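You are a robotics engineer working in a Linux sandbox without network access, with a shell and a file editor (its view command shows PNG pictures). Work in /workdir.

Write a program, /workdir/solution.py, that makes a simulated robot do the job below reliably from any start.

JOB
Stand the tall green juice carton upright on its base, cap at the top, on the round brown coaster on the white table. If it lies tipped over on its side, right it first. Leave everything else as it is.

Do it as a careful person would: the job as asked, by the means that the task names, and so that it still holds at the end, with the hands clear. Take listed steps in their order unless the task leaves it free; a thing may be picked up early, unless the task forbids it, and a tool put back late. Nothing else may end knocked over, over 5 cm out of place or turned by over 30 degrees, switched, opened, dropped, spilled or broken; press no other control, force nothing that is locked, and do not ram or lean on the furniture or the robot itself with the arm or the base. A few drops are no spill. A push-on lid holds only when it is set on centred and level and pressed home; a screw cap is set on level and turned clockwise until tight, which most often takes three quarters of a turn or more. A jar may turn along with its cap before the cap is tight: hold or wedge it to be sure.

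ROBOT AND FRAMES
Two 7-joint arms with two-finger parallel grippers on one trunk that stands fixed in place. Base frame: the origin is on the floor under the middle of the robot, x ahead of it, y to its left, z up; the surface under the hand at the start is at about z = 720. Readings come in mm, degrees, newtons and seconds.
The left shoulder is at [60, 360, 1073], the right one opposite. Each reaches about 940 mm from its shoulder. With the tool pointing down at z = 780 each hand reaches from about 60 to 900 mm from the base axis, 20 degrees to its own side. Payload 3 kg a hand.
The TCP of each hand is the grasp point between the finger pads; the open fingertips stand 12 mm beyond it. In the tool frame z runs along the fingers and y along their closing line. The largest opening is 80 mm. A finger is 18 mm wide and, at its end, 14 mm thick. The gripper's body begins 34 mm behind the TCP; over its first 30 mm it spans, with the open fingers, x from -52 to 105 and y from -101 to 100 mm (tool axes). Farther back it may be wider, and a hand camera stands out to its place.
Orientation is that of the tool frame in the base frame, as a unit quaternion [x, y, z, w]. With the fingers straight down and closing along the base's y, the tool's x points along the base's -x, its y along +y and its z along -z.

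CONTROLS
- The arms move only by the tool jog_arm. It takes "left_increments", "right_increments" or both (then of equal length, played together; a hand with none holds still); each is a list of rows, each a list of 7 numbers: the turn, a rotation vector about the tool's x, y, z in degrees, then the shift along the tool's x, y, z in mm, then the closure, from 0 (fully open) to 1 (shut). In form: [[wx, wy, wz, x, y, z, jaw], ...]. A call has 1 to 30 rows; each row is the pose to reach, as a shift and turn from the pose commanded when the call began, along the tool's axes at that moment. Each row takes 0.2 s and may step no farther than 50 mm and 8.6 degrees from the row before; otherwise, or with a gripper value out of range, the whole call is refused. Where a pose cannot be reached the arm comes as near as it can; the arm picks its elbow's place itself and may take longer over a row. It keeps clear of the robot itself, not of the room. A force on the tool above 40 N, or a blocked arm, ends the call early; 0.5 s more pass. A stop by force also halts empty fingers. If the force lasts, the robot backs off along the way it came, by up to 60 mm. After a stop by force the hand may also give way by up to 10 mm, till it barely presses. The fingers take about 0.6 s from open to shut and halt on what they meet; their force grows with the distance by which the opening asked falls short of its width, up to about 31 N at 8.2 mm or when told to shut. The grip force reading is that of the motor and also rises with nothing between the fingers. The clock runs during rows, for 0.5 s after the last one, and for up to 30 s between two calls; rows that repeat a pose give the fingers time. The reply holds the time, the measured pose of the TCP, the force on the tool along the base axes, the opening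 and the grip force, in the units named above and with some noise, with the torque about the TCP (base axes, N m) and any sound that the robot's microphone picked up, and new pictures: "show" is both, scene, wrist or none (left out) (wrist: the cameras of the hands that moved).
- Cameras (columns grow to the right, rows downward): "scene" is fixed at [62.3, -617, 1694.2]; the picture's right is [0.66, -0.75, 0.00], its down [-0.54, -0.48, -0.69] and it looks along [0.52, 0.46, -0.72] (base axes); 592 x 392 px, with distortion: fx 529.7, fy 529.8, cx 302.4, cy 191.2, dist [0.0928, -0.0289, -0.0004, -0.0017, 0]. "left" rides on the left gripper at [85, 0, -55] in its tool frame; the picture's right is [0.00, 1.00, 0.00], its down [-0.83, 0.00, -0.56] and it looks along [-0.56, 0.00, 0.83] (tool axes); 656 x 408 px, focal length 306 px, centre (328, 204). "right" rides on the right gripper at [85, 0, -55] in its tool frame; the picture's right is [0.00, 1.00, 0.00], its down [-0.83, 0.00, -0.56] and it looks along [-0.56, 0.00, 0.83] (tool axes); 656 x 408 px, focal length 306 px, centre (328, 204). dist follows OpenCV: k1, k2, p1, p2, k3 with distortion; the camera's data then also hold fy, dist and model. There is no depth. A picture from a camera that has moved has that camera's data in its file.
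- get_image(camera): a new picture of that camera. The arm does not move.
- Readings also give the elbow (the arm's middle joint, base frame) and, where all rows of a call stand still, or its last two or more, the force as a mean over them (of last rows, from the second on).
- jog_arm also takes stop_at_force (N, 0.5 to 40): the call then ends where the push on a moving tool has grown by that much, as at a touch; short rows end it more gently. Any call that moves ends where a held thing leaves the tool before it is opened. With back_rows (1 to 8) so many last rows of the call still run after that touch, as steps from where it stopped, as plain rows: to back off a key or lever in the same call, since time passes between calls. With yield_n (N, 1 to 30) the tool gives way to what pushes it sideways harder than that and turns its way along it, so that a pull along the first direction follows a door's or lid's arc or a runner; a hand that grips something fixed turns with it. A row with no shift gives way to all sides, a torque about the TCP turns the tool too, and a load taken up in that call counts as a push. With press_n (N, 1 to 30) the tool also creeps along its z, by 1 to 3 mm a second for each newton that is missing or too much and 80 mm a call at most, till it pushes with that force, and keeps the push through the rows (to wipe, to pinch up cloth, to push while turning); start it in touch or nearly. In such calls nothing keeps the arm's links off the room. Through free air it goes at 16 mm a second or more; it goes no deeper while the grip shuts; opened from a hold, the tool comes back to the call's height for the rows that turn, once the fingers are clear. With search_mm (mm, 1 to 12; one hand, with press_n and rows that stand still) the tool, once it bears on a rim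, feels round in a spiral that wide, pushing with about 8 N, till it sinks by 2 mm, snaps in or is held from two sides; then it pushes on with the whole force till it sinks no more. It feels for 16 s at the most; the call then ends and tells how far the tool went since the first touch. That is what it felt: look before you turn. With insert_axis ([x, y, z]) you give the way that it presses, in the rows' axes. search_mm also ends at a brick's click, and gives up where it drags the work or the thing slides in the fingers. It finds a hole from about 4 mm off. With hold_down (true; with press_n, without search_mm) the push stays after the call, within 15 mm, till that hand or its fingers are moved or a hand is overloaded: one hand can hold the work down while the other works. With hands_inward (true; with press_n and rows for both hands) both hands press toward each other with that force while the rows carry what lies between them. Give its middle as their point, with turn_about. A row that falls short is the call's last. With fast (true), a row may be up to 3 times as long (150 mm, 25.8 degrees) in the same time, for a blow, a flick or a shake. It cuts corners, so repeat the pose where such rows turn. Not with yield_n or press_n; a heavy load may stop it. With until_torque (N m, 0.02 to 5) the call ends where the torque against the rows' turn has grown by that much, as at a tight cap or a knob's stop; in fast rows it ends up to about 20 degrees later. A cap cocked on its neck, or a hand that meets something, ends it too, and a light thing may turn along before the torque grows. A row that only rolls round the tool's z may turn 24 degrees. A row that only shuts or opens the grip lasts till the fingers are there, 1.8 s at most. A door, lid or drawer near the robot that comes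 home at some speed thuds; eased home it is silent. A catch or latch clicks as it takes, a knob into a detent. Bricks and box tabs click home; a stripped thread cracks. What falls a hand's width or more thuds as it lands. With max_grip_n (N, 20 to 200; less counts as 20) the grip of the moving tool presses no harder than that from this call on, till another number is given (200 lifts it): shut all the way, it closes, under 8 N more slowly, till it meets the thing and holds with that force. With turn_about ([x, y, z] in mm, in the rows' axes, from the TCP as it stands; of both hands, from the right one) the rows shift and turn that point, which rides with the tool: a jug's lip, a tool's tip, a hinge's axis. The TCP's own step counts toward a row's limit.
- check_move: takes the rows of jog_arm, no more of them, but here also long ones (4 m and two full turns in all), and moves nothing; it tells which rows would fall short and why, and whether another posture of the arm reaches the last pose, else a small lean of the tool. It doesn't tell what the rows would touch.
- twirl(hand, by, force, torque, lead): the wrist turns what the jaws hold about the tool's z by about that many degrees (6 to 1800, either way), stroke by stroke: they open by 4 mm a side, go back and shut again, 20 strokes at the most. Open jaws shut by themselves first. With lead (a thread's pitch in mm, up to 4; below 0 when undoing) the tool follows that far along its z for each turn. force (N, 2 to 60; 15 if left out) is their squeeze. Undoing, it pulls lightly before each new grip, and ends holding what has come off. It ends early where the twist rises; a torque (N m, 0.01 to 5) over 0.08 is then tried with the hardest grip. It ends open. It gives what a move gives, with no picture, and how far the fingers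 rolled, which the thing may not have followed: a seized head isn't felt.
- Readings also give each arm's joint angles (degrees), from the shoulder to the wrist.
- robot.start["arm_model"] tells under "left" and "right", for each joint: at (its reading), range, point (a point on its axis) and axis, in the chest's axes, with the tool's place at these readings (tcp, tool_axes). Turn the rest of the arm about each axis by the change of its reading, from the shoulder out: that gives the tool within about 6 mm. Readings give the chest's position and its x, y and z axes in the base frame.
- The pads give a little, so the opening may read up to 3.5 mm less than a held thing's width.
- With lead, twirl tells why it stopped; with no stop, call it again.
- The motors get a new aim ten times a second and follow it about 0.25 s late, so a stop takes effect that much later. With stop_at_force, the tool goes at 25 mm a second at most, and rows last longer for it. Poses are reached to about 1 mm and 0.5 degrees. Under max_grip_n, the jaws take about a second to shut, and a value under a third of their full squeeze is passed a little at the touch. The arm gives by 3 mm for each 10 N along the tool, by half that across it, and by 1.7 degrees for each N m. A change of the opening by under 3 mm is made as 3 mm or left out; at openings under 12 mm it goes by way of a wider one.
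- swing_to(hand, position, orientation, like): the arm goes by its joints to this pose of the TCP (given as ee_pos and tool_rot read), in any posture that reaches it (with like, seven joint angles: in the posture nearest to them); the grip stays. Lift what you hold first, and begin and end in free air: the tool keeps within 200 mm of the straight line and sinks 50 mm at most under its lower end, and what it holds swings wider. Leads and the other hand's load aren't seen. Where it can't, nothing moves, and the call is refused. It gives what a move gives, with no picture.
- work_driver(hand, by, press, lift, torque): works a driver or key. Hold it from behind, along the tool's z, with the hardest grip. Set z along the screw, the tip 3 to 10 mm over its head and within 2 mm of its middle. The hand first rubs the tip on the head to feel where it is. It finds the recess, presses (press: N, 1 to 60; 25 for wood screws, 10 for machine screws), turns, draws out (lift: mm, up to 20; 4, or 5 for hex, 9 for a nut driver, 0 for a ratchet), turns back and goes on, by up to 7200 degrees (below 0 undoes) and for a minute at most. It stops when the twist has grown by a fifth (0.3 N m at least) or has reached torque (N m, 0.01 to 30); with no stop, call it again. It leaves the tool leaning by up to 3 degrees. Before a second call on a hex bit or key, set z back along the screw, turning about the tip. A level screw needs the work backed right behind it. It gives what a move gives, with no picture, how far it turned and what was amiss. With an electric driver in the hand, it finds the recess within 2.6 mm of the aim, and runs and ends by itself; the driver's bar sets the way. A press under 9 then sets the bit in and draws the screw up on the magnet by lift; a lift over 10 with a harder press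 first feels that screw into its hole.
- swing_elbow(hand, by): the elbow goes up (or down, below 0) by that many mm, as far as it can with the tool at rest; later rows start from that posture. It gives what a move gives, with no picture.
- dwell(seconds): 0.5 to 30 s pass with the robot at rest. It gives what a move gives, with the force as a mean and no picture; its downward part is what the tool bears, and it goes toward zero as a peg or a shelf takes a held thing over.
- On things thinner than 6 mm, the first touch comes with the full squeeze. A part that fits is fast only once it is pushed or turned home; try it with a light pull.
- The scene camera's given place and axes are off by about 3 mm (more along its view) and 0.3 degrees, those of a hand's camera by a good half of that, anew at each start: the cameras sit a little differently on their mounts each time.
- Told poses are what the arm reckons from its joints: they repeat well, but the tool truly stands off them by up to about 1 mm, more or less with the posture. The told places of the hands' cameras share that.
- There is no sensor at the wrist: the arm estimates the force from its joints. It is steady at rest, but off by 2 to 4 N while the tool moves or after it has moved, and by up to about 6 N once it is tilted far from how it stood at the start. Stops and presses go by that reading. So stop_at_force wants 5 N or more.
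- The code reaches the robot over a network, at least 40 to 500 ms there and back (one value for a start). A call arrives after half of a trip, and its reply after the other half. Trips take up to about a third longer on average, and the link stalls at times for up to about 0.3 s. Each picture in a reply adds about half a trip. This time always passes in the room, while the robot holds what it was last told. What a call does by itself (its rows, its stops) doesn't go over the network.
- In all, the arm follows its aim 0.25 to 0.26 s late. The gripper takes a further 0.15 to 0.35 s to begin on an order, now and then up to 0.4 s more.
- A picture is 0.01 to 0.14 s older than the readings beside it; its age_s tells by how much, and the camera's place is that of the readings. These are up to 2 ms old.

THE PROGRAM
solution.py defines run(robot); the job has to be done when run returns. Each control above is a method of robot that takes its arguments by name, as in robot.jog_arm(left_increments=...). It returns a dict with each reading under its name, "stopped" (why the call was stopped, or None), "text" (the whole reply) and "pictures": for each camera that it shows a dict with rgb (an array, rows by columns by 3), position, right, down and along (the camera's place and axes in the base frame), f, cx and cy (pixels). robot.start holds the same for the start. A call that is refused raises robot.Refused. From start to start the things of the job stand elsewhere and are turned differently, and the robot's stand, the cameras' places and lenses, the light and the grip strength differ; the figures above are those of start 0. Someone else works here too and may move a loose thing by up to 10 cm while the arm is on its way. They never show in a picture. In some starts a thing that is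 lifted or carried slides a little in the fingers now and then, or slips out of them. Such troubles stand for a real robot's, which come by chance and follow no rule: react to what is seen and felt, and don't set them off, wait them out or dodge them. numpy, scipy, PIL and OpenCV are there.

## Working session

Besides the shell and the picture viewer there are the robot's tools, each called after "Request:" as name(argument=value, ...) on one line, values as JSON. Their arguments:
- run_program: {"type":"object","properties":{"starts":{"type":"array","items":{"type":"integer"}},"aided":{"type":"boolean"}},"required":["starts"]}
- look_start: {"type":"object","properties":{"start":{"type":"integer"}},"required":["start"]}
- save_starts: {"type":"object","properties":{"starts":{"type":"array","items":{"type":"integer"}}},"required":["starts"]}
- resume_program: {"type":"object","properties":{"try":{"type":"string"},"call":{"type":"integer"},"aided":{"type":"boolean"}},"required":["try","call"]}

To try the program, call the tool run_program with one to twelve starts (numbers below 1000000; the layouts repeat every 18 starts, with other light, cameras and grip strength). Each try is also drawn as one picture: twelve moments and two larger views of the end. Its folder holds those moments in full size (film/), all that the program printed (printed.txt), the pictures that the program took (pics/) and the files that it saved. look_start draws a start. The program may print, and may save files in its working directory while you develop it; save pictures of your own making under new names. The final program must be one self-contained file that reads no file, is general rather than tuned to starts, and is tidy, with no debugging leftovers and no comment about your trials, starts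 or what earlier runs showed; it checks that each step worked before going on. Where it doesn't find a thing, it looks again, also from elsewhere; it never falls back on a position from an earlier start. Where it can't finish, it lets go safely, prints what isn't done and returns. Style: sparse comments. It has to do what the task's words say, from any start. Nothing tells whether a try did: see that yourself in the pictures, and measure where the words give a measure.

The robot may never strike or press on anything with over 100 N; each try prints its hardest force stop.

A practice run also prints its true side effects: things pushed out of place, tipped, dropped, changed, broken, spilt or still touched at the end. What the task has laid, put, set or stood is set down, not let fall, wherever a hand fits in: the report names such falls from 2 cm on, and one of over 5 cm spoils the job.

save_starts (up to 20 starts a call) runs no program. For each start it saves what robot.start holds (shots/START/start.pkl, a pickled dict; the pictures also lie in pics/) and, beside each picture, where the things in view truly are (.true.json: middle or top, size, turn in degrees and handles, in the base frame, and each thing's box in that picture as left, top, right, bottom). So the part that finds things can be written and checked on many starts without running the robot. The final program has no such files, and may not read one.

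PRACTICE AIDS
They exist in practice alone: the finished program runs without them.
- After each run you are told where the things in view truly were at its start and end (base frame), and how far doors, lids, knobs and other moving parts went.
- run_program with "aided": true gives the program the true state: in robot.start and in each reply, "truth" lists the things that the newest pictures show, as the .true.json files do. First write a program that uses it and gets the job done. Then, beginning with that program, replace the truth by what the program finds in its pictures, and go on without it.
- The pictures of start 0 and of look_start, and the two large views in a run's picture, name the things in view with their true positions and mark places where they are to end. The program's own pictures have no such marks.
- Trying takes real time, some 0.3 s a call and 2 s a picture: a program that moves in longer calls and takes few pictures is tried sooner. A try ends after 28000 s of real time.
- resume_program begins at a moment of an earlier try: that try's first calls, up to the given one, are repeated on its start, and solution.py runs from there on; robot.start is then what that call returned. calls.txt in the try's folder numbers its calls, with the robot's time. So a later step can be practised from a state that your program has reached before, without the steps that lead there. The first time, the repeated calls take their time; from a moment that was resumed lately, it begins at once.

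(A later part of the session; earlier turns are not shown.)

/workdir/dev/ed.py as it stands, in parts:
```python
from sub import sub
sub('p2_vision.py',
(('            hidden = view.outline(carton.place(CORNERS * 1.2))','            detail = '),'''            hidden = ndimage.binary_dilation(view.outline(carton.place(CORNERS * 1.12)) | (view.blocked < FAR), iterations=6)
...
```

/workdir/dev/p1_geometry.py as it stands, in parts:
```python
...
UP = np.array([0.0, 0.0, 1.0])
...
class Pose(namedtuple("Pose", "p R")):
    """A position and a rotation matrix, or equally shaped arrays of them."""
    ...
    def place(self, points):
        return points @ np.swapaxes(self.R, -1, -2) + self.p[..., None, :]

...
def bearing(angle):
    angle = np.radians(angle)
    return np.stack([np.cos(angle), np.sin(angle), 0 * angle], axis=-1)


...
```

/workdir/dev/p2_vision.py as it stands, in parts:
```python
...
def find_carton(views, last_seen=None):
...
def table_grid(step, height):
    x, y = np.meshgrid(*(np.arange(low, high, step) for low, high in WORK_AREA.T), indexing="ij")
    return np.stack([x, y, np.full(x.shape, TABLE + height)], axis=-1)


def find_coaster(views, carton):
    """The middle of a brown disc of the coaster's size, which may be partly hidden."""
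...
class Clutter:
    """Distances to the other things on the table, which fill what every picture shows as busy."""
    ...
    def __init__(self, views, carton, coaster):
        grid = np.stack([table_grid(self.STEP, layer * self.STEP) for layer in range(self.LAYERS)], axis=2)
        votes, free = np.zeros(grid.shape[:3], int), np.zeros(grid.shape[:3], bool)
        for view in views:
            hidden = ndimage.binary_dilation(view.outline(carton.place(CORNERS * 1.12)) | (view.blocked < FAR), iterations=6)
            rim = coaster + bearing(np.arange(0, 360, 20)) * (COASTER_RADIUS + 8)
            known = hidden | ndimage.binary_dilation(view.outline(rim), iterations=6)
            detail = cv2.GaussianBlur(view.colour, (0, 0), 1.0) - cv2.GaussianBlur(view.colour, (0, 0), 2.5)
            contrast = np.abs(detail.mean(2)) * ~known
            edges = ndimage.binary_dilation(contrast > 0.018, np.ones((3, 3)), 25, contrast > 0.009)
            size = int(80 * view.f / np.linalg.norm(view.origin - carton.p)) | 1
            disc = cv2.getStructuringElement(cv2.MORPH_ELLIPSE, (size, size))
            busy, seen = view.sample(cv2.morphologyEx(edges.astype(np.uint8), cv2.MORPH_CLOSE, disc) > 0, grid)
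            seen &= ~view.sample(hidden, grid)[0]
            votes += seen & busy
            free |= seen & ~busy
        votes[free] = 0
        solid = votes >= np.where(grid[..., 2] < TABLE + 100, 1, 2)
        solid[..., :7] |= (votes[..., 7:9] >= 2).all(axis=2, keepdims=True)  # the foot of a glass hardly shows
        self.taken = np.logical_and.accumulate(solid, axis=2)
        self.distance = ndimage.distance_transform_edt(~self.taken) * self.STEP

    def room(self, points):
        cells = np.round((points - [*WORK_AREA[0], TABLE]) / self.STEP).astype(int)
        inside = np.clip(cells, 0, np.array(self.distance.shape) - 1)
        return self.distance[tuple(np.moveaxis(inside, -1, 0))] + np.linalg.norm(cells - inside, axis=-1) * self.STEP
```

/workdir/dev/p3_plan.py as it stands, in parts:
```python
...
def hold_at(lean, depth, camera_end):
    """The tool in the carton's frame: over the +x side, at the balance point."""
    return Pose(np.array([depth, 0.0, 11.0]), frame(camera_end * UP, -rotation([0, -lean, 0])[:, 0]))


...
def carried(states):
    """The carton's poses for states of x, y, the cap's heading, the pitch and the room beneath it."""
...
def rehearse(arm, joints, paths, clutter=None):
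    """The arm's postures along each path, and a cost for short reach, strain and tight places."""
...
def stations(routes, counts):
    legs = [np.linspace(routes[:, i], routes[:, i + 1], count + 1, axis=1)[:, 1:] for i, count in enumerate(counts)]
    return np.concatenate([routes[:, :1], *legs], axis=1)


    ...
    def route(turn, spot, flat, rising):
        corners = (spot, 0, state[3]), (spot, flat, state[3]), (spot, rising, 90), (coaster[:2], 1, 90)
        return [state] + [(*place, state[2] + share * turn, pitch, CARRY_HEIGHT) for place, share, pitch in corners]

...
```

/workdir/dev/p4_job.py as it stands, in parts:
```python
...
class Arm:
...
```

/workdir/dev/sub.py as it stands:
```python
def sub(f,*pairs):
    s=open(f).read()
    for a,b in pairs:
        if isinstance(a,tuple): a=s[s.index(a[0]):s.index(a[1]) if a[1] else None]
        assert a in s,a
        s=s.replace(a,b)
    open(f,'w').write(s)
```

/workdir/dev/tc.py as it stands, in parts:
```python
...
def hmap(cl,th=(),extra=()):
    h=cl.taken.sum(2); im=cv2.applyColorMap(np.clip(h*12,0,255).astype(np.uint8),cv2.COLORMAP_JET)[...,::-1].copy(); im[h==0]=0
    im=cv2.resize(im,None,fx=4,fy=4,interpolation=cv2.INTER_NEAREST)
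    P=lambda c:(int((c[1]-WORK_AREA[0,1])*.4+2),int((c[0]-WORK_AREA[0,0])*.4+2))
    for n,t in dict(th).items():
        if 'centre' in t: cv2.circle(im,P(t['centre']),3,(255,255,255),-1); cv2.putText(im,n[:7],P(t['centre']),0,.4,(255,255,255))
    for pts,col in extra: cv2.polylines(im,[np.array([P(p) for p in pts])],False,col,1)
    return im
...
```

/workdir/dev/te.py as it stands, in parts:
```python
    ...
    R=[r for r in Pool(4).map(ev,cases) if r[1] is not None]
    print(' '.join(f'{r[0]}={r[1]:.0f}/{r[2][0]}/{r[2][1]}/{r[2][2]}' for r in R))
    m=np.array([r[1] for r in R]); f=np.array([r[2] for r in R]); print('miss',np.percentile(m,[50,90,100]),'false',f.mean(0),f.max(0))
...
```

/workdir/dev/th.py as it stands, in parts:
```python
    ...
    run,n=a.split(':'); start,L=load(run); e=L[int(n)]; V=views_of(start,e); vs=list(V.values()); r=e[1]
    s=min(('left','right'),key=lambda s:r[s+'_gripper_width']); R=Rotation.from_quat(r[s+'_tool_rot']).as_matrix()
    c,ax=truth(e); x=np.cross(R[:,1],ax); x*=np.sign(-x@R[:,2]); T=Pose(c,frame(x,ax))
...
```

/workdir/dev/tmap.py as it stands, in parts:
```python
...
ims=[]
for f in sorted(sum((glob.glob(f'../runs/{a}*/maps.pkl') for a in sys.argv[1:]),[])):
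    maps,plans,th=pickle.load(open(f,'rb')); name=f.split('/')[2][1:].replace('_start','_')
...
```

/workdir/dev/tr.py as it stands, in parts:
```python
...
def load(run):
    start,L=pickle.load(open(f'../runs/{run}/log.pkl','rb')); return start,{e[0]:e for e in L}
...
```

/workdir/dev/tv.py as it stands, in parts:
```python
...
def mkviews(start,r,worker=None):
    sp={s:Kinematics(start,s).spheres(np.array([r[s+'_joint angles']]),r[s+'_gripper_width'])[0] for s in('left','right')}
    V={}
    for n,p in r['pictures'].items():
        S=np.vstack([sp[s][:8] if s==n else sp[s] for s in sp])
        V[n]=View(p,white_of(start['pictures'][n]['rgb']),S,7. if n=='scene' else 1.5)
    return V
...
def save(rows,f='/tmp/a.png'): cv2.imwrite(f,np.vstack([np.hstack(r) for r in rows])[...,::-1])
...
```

```bash
cd /workdir/dev; cat tc.py tv.py | cut -c1-220; python3 - <<'E'
import pickle
d,L=pickle.load(open('../runs/012_start14/log.pkl','rb'))
seen={}
for e in L[:4]:
    for t in e[1].get('truth',[]): seen[t['name'],tuple(t.get('centre',t.get('top',[0])))]=t
for k,t in seen.items(): print({a:b for a,b in t.items() if a!='box'})
E
```

```text
from tv import *
def hmap(cl,th=(),extra=()):
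    h=cl.taken.sum(2); im=cv2.applyColorMap(np.clip(h*12,0,255).astype(np.uint8),cv2.COLORMAP_JET)[...,::-1].copy(); im[h==0]=0
    im=cv2.resize(im,None,fx=4,fy=4,interpolation=cv2.INTER_NEAREST)
    P=lambda c:(int((c[1]-WORK_AREA[0,1])*.4+2),int((c[0]-WORK_AREA[0,0])*.4+2))
    for n,t in dict(th).items():
        if 'centre' in t: cv2.circle(im,P(t['centre']),3,(255,255,255),-1); cv2.putText(im,n[:7],P(t['centre']),0,.4,(255,255,255))
    for pts,col in extra: cv2.polylines(im,[np.array([P(p) for p in pts])],False,col,1)
    return im
if __name__=='__main__':
    ims=[]
    for s in (0,1,3,4,6,9,11,13,14,15,16,17):
        d=pickle.load(open(f'../shots/{s}/start.pkl','rb'))
        th={t['name']:t for cam in ('scene','left','right') for t in json.load(open(f'../shots/{s}/pics/000_{cam}.true.json'))['things']}
        vs=list(mkviews(d,d).values()); pose=find_carton(vs); k=find_coaster(vs,pose); t=time.time()
        cl=Clutter(vs,pose,k); print(s,round(time.time()-t,2),d['left_ee_pos'],d['right_ee_pos'])
        ims.append(hmap(cl,th))
    save([ims[i:i+4] for i in range(0,12,4)])
import pickle,glob,json,sys,time
src=''.join(open(f).read() for f in sorted(glob.glob('p[1-4]_*.py')))
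exec(src)
np.set_printoptions(suppress=True,precision=1,linewidth=200)
def mkviews(start,r,worker=None):
    sp={s:Kinematics(start,s).spheres(np.array([r[s+'_joint angles']]),r[s+'_gripper_width'])[0] for s in('left','right')}
    V={}
    for n,p in r['pictures'].items():
        S=np.vstack([sp[s][:8] if s==n else sp[s] for s in sp])
        V[n]=View(p,white_of(start['pictures'][n]['rgb']),S,7. if n=='scene' else 1.5)
    return V
def draw(v,pose,k=None):
    im=np.clip((np.exp(v.colour)-6)*1.3,0,255).astype(np.uint8)
    im[v.blocked<1e4]//=2
    if pose is not None:
        P,o,off,su=match_outline(v,pose,4)
        for u,f,q in zip(v.project(P)[0],off,su): cv2.circle(im,tuple(int(x) for x in u.round()),1,(255,0,0) if abs(f)>2.5 or q==0 else (0,255,255) if q==1 else (255,255,0),-1)
        u=v.project((pose.p+125*pose.R[:,2]))[0]; cv2.circle(im,tuple(int(x) for x in u.round()),4,(255,255,0),1)
    if k is not None:
        for u in v.project(k+np.array([bearing(a)*50 for a in range(0,360,15)]))[0]: cv2.circle(im,tuple(int(x) for x in u.round()),1,(255,0,255),-1)
    return cv2.resize(im,(656,408))
def maps(v): return cv2.resize((np.dstack([np.maximum(v.red,v.brown*.6),np.maximum(v.green,v.brown*.4),v.blocked<1e4])*[255,255,90]).astype(np.uint8),(656,408))
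def save(rows,f='/tmp/a.png'): cv2.imwrite(f,np.vstack([np.hstack(r) for r in rows])[...,::-1])
def err(pose,c,lid):
    if pose is None: return 'NONE'
    a=unit(np.array(lid)-c); e=pose.p+5.5*pose.R[:,2]-c
    n=max([s*pose.R[:,i] for i in(0,1) for s in(1,-1)],key=lambda v:v[2])
    return f'{e} ang {np.degrees(np.arccos(np.clip(a@pose.R[:,2],-1,1))):.1f} roll {np.degrees(np.arctan2(np.cross(n,a)[2],n[2])) if abs(a[2])<.5 else 0:.1f}'
if __name__=='__main__':
    rows=[]
    for s in sorted(int(x.split('/')[-1]) for x in glob.glob('../shots/*')):
        d=pickle.load(open(f'../shots/{s}/start.pkl','rb'))
        th={t['name']:t for cam in ('scene','left','right') for t in json.load(open(f'../shots/{s}/pics/000_{cam}.true.json'))['things']}
        t=time.time(); V=mkviews(d,d); vs=list(V.values())
        pose=find_carton(vs); k=find_coaster(vs,pose); t=time.time()-t
        f=pose and fit_carton(vs,pose,LYING)
        c=np.array(th['juice carton']['centre'])
        print(s,err(pose,c,th['lid']['centre'] if 'lid' in th else c+[0,-115,0]),f and f[1:],f and round(cap_evidence(vs,f.pose),1),'coaster',None if k is None else (k-th['coaster']['centre'])[:2],'%.1fs'%t)
        if str(s) in sys.argv[1:]: rows+=[[draw(v,pose,k) for v in vs],[maps(v) for v in vs]]
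    if rows: save(rows)
{'name': 'juice carton', 'centre': [760.0, -125.0, 754.0], 'size': [69.0, 69.0, 233.0], 'yaw': 98.0, 'tilt': 90, 'foot_top_z': [719.0, 789.0]}
{'name': 'coaster', 'centre': [671.0, -180.0, 723.0], 'size': [100.0, 100.0, 6.0], 'yaw': 93.0, 'tilt': 0, 'foot_top_z': [720.0, 726.0]}
{'name': 'tumbler', 'centre': [760.0, 65.0, 766.0], 'size': [80.0, 78.0, 92.0], 'yaw': -90.0, 'tilt': 0, 'foot_top_z': [720.0, 812.0]}
{'name': 'near loop of the green cup', 'centre': [892.0, 131.0, 793.0], 'moves': 'turns', 'axis': [0.69, 0.72, 0.0], 'pivot': [892.0, 131.0, 808.0], 'now': 0.0, 'shut_open': [0.0, 160.0]}
{'name': 'lid', 'centre': [760.0, -239.0, 754.0], 'size': [27.0, 27.0, 11.0], 'yaw': 98.0, 'tilt': 90, 'foot_top_z': [740.0, 767.0]}
{'name': 'short bendy straw', 'centre': [770.0, -334.0, 723.0], 'size': [197.0, 6.0, 6.0], 'yaw': 6.0, 'tilt': 0, 'foot_top_z': [721.0, 726.0]}
{'name': 'short bendy straw', 'centre': [770.0, -312.0, 723.0], 'size': [197.0, 6.0, 6.0], 'yaw': 3.0, 'tilt': 0, 'foot_top_z': [721.0, 726.0]}
{'name': 'short bendy straw', 'centre': [770.0, -290.0, 723.0], 'size': [197.0, 6.0, 6.0], 'yaw': 0.0, 'tilt': 0, 'foot_top_z': [721.0, 726.0]}
{'name': 'far loop of the green cup', 'centre': [960.0, 65.0, 793.0], 'moves': 'turns', 'axis': [-0.69, -0.72, 0.0], 'pivot': [960.0, 65.0, 808.0], 'now': 0.0, 'shut_open': [0.0, 160.0]}
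{'name': 'green straw cup', 'centre': [934.0, 99.0, 772.0], 'size': [91.0, 103.0, 103.0], 'yaw': -90.0, 'tilt': 0, 'foot_top_z': [720.0, 823.0]}
{'name': 'tumbler', 'centre': [1030.0, -384.0, 766.0], 'size': [80.0, 78.0, 92.0], 'yaw': -90.0, 'tilt': 0, 'foot_top_z': [720.0, 812.0]}
{'name': 'teaspoon', 'centre': [900.0, -514.0, 727.0], 'size': [140.0, 29.0, 14.0], 'yaw': -10.0, 'tilt': 0, 'foot_top_z': [720.0, 734.0], 'handles': [[881.0, -511.0, 727.0]]}
```

```bash
cd /workdir/dev; cp -r . /tmp/bak11_$$ 2>/dev/null; mkdir -p bak11; cp p*.py tail.py bak11/
cat > tk6.py <<'E'
from tv import *
cases=[]
for f in sorted(sum((glob.glob(f'../runs/{a}*/maps.pkl') for a in sys.argv[1:]),[])):
    maps,plans,_=pickle.load(open(f,'rb')); d,L=pickle.load(open(f.replace('maps','log'),'rb'))
    th=[t for e in L[:12] for t in e[1].get('truth',[])]
    for n,_,_ in maps[:3]:
        ss=[e for e in L if 'scene' in e[1]['pictures'] and e[0]<=n][-2:]
        if ss[1][0]-ss[0][0]>4: continue
        vs=list(mkviews(d,ss[1][1]).values()); pose=find_carton(vs); k=find_coaster(vs,pose)
        if pose is None or k is None: continue
        cases.append((f.split('/')[2][1:].replace('_start','_')+f':{n}',d,[(e[1],e[4]) for e in ss],tuple(pose),k,th))
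pickle.dump(cases,open('/tmp/cases6.pkl','wb')); print(len(cases))
E
cat > te6.py <<'E'
from tc import *
from multiprocessing import Pool
cases=pickle.load(open('/tmp/cases6.pkl','rb'))
def views6(d,rs):
    vs=[]
    for r,offs in rs:
        V=mkviews(d,r)
        for s,o in zip(('left','right'),offs): V[s].origin+=Rotation.from_quat(r[s+'_tool_rot']).as_matrix()@o
        vs+=V.values()
    return vs
def ev(c):
    name,d,rs,pose,k,th=c; pose=Pose(*pose)
    cl=Clutter(views6(d,rs),pose,k)
    T=[np.array(t['centre']) for t in th if t['name']=='tumbler' and t['centre'][1]>-100]
    if not T: return name,None,None,None
    T=T[0]; ring=np.concatenate([T+bearing(np.arange(90,271,15)+45)*rad+UP*z for rad,z in((39,46),(36,0))])
    miss=cl.room(ring).max()
    g=table_grid(10.,0); h=cl.taken.sum(2)*10
    zone=(g[...,0]>470)&(g[...,0]<T[0]+70)&(g[...,1]>T[1]-335)&(g[...,1]<T[1]+80)&(np.linalg.norm(g[...,:2]-T[:2],axis=-1)>65)
    st=(np.abs(g[...,0]-T[0]-10)<100)&(np.abs(g[...,1]-T[1]+377)<25)
    im=hmap(cl,{},[(T+bearing(np.arange(0,361,20))*39,(255,255,255)),(k+bearing(np.arange(0,361,20))*50,(200,140,60)),(pose.place(np.array([[0,0,-111],[0,0,122.]])),(0,255,0))]); cv2.putText(im,name,(5,12),0,.45,(255,255,0))
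    return name,miss,(int((h[zone]>0).sum()),int((h[zone]>30).sum()),int(np.percentile(h[st],90))),im
if __name__=='__main__':
    R=[r for r in Pool(4).map(ev,cases) if r[1] is not None]
    print(' '.join(f'{r[0]}={r[1]:.0f}/{r[2][0]}/{r[2][1]}/{r[2][2]}' for r in R))
    m=np.array([r[1] for r in R]); f=np.array([r[2] for r in R]); print('miss',np.percentile(m,[50,90,100]),'false',f.mean(0),f.max(0))
    W=(R*3)[:12]
    save([[r[3] for r in W[i:i+4]] for i in range(0,12,4)])
E
python3 tk6.py 012; python3 te6.py
```

```text
11
12_1:4=10/17/16/50 12_12:4=14/12/9/80 12_14:4=10/13/12/110 12_14:48=0/23/21/80 12_14:81=0/59/57/110 12_17:4=14/7/6/140 12_2:4=0/13/8/90 12_5:4=10/16/13/110 12_5:29=0/19/14/100 12_8:4=10/10/9/100 12_9:4=0/16/11/96
miss [10.  14.1 14.1] false [18.6 16.  96.9] [ 59  57 140]
```

View /tmp/a.png

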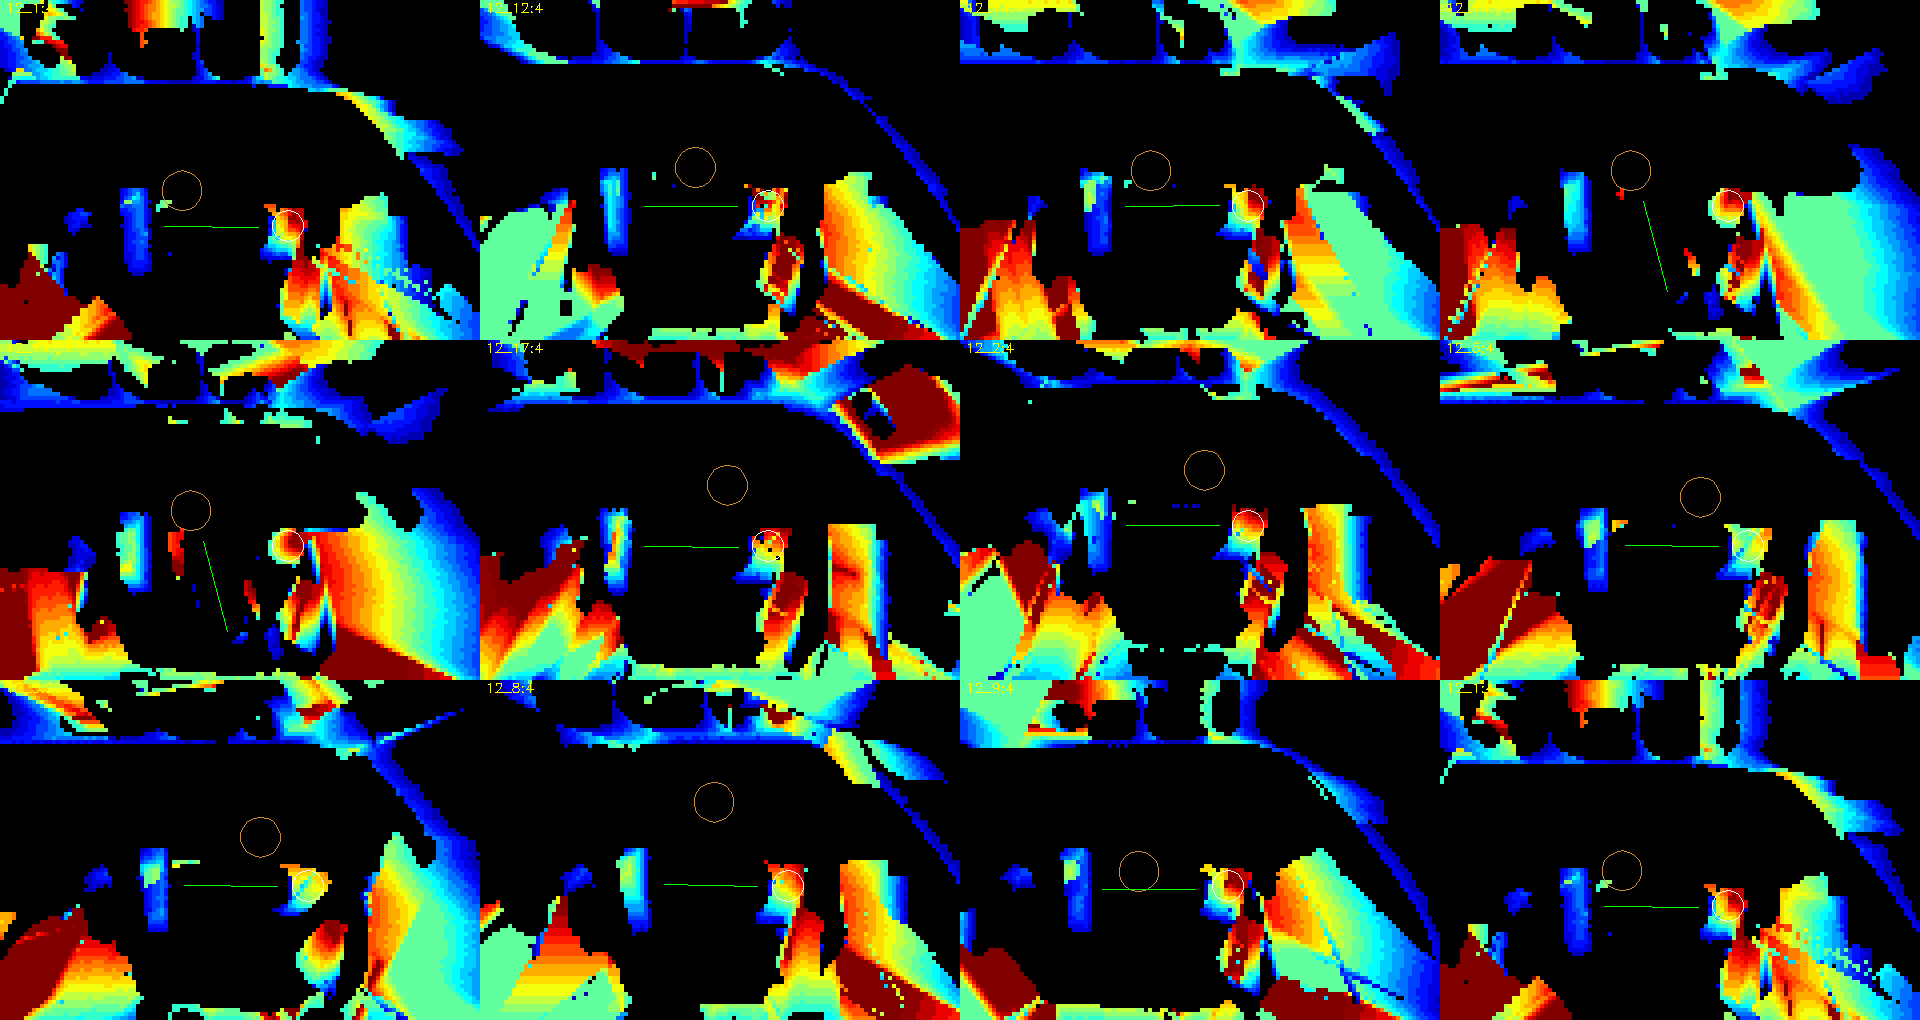

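```bash
cd /workdir/dev; python3 - <<'E'
from sub import sub
sub('p2_vision.py',
("""        solid[..., :7] |= (votes[..., 7:9] >= 2).all(axis=2, keepdims=True)  # the foot of a glass hardly shows
        self.taken = np.logical_and.accumulate(solid, axis=2)
""","""        solid[..., :7] |= (votes[..., 7:9] >= 3).all(axis=2, keepdims=True)  # the foot of a glass hardly shows
        self.taken = np.logical_and.accumulate(solid, axis=2)
        self.taken[..., 2:] = ndimage.binary_opening(self.taken[..., 2:], np.ones((3, 3, 1)))
"""))
E
python3 te6.py
```

```text
12_1:4=10/9/4/40 12_12:4=30/10/2/70 12_14:4=10/8/4/96 12_14:48=0/12/10/80 12_14:81=0/23/21/100 12_17:4=22/7/4/110 12_2:4=14/11/3/70 12_5:4=32/14/4/110 12_5:29=32/13/3/100 12_8:4=10/10/7/100 12_9:4=0/15/4/90
miss [10.  31.6 31.6] false [12.   6.  87.8] [ 23  21 110]
```

View /tmp/a.png

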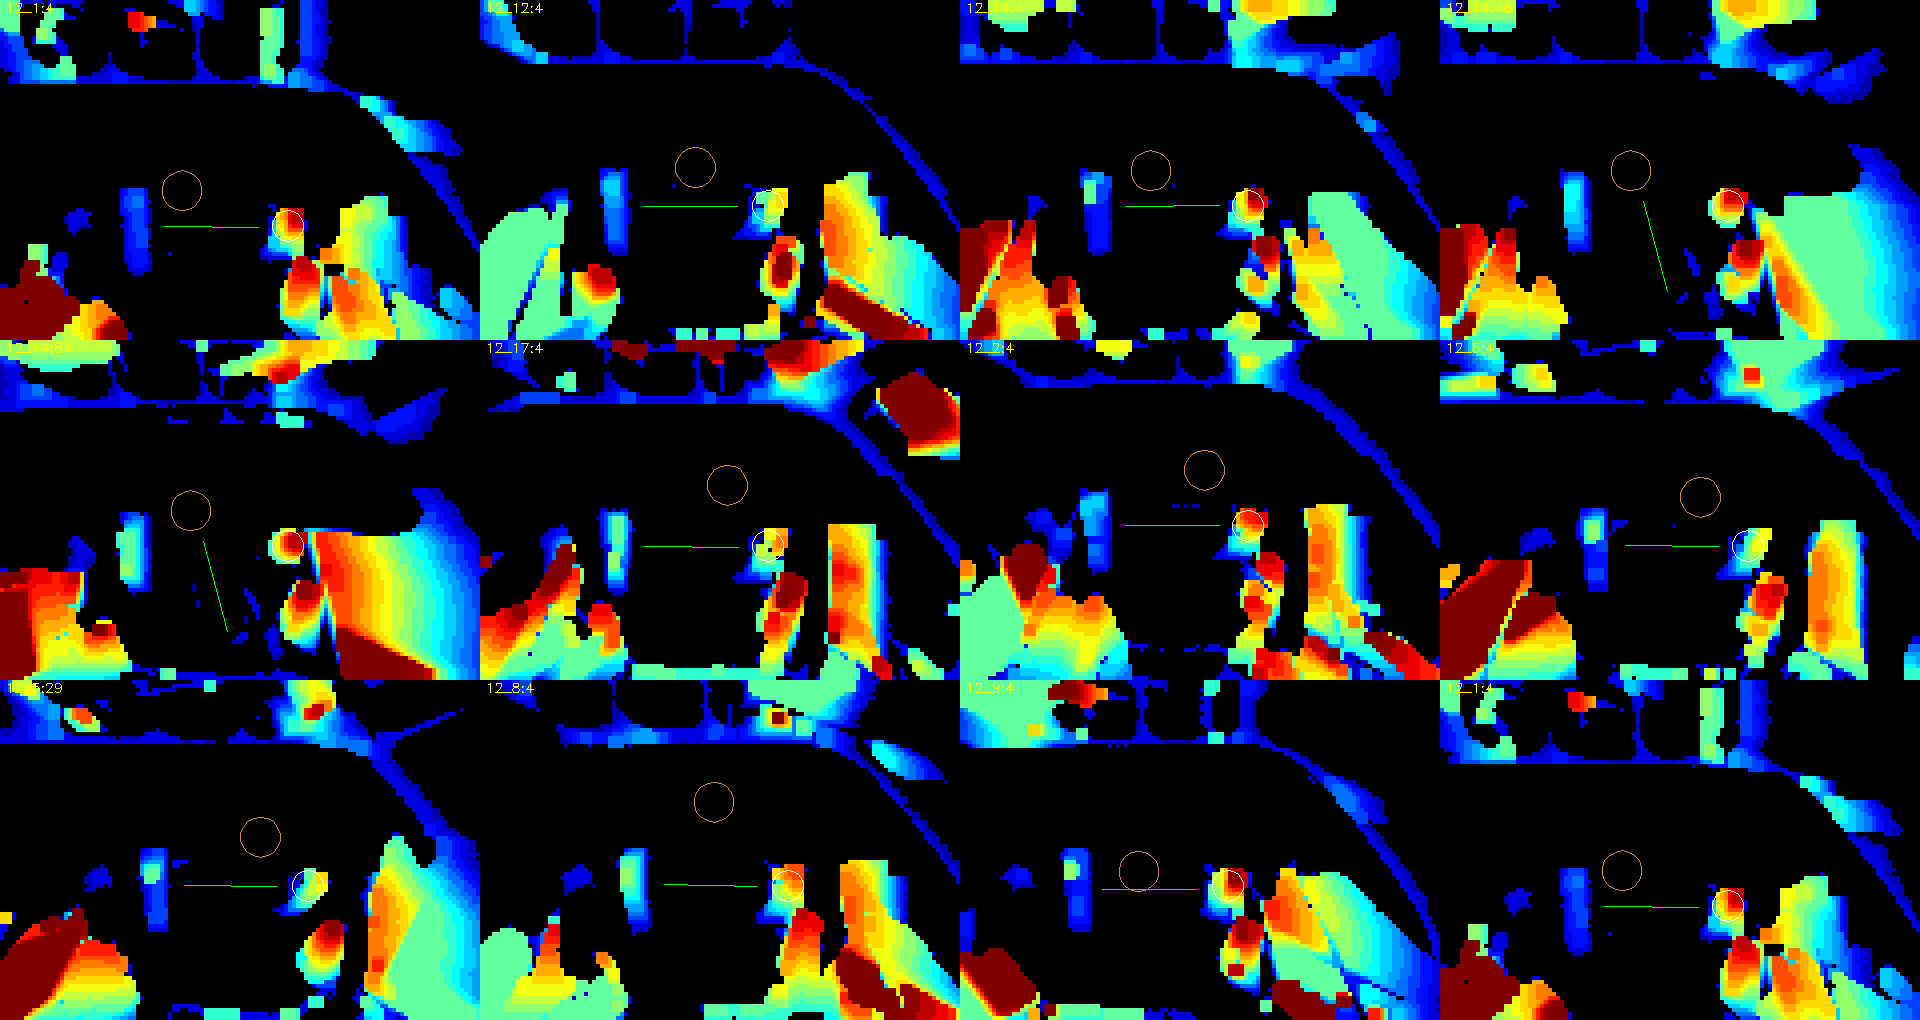

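```bash
cd /workdir/dev; cp p2_vision.py /tmp/p2.bak
for v in "2:ndimage.binary_opening(self.taken[..., 2:], np.ones((3, 3, 1)))" "2:ndimage.binary_opening(self.taken[..., 2:], np.ones((2, 2, 1)))" "2:ndimage.binary_propagation(ndimage.binary_erosion(self.taken[..., 2:], np.ones((3, 3, 1))), np.ones((3, 3, 1)), self.taken[..., 2:])" "2:self.taken[..., 2:] \& ndimage.binary_dilation(ndimage.binary_erosion(self.taken[..., 2:], np.ones((3, 3, 1))), np.ones((5, 5, 1)))" "2:self.taken[..., 2:] \& (ndimage.uniform_filter(1.0 * self.taken[..., 2:], (5, 5, 1)) > 0.39)"; do
cp /tmp/p2.bak p2_vision.py
sed -i "s/7:9\] >= 3/7:9] >= ${v%%:*}/; s/self.taken\[..., 2:\] = .*/self.taken[..., 2:] = ${v#*:}/" p2_vision.py; echo "$v"; python3 te6.py; done
```

```text
2:ndimage.binary_opening(self.taken[..., 2:], np.ones((3, 3, 1)))
12_1:4=10/17/4/40 12_12:4=30/12/2/70 12_14:4=10/13/4/96 12_14:48=0/23/17/80 12_14:81=0/59/52/100 12_17:4=22/7/4/110 12_2:4=10/13/3/70 12_5:4=20/16/4/110 12_5:29=20/19/4/100 12_8:4=10/10/7/100 12_9:4=0/16/4/90
miss [10.  22.4 30. ] false [18.6  9.5 87.8] [ 59  52 110]
2:ndimage.binary_opening(self.taken[..., 2:], np.ones((2, 2, 1)))
12_1:4=10/17/11/50 12_12:4=22/12/2/70 12_14:4=10/13/6/106 12_14:48=0/23/17/80 12_14:81=0/59/54/100 12_17:4=20/7/6/130 12_2:4=10/13/5/76 12_5:4=10/16/10/110 12_5:29=10/19/6/100 12_8:4=10/10/8/100 12_9:4=0/16/9/96
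miss [10.  20.  22.4] false [18.6 12.2 92.5] [ 59  54 130]
2:ndimage.binary_propagation(ndimage.binary_erosion(self.taken[..., 2:], np.ones((3, 3, 1))), np.ones((3, 3, 1)), self.taken[..., 2:])
12_1:4=10/17/9/50 12_12:4=14/12/7/70 12_14:4=10/13/9/100 12_14:48=0/23/17/80 12_14:81=0/59/55/110 12_17:4=14/7/6/110 12_2:4=0/13/6/70 12_5:4=10/16/8/110 12_5:29=0/19/7/100 12_8:4=10/10/9/100 12_9:4=0/16/11/96
miss [10.  14.1 14.1] false [18.6 13.1 90.5] [ 59  55 110]
2:self.taken[..., 2:] \& ndimage.binary_dilation(ndimage.binary_erosion(self.taken[..., 2:], np.ones((3, 3, 1))), np.ones((5, 5, 1)))
12_1:4=10/17/7/50 12_12:4=22/12/4/70 12_14:4=10/13/6/100 12_14:48=0/23/17/80 12_14:81=0/59/55/100 12_17:4=14/7/6/110 12_2:4=0/13/5/70 12_5:4=10/16/6/110 12_5:29=14/19/6/100 12_8:4=10/10/8/100 12_9:4=0/16/6/96
miss [10.  14.1 22.4] false [18.6 11.5 89.6] [ 59  55 110]
2:self.taken[..., 2:] \& (ndimage.uniform_filter(1.0 * self.taken[..., 2:], (5, 5, 1)) > 0.39)
12_1:4=10/17/5/50 12_12:4=14/12/4/70 12_14:4=10/13/6/96 12_14:48=0/23/17/80 12_14:81=0/59/52/100 12_17:4=20/7/5/120 12_2:4=0/13/5/70 12_5:4=10/16/4/110 12_5:29=10/19/4/100 12_8:4=10/10/7/100 12_9:4=0/16/6/90
miss [10.  14.1 20. ] false [18.6 10.5 89.6] [ 59  52 120]
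```

```bash
cd /workdir/dev; cp /tmp/p2.bak p2_vision.py; python3 - <<'E'
from sub import sub
sub('p2_vision.py',
("votes[..., 7:9] >= 3","votes[..., 7:9] >= 2"),
("""        self.taken[..., 2:] = ndimage.binary_opening(self.taken[..., 2:], np.ones((3, 3, 1)))
""","""        tall, block = self.taken[..., 2:], np.ones((3, 3, 1))
        tall[:] = ndimage.binary_propagation(ndimage.binary_erosion(tall, block), block, tall)  # drops lone specks
"""))
E
python3 te6.py | tail -1
cat > /tmp/t1.py <<'E'
from tv import *
d,L=pickle.load(open('../runs/012_start14/log.pkl','rb')); maps,plans,th=pickle.load(open('../runs/012_start14/maps.pkl','rb'))
class Fake:
    def __init__(s,d): s.start=d
arm=Arm(Fake(d),'right'); n,route,hold,k=plans[0]; hold=Pose(*hold)
st=stations(route[None],(1,2,6,6))
for h in (hold,hold_at(19,8,1)):
    q,c=rehearse(arm,np.array([20.,55,-2,77,2,48,-73]),carried(st)@h); print(c)
    print(np.c_[st[0,:,2:4],q[0]].round().astype(int)[4::2])
E
python3 - < /tmp/t1.py
```

```text
miss [10.  14.1 14.1] false [18.6 13.1 90.5] [ 59  55 110]
[0.8]
[[ -48   15   23   52   -4   79  -16   44 -101]
 [ -36   45   44   48  -27   92  -45   29  -78]
 [ -24   75   70   64  -58   97  -79   20  -32]
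 [ -10   90   82   82  -70  100 -111   22   16]
 [   6   90   88   82  -68  112 -144   37   49]
 [  22   90   90   84  -66  125 -157   61   63]]
[147.]
[[ -48   15   11   56    9   70   -5   57 -113]
 [ -36   45   27   44   -7   89  -29   37 -100]
 [ -24   75   54   48  -39   98  -69   18  -59]
 [ -10   90   70   60  -58   98 -124   13    4]
 [   6   90   66   46  -47  112 -162   30   24]
 [  22   90   63   39  -46  126 -162   47   32]]
```

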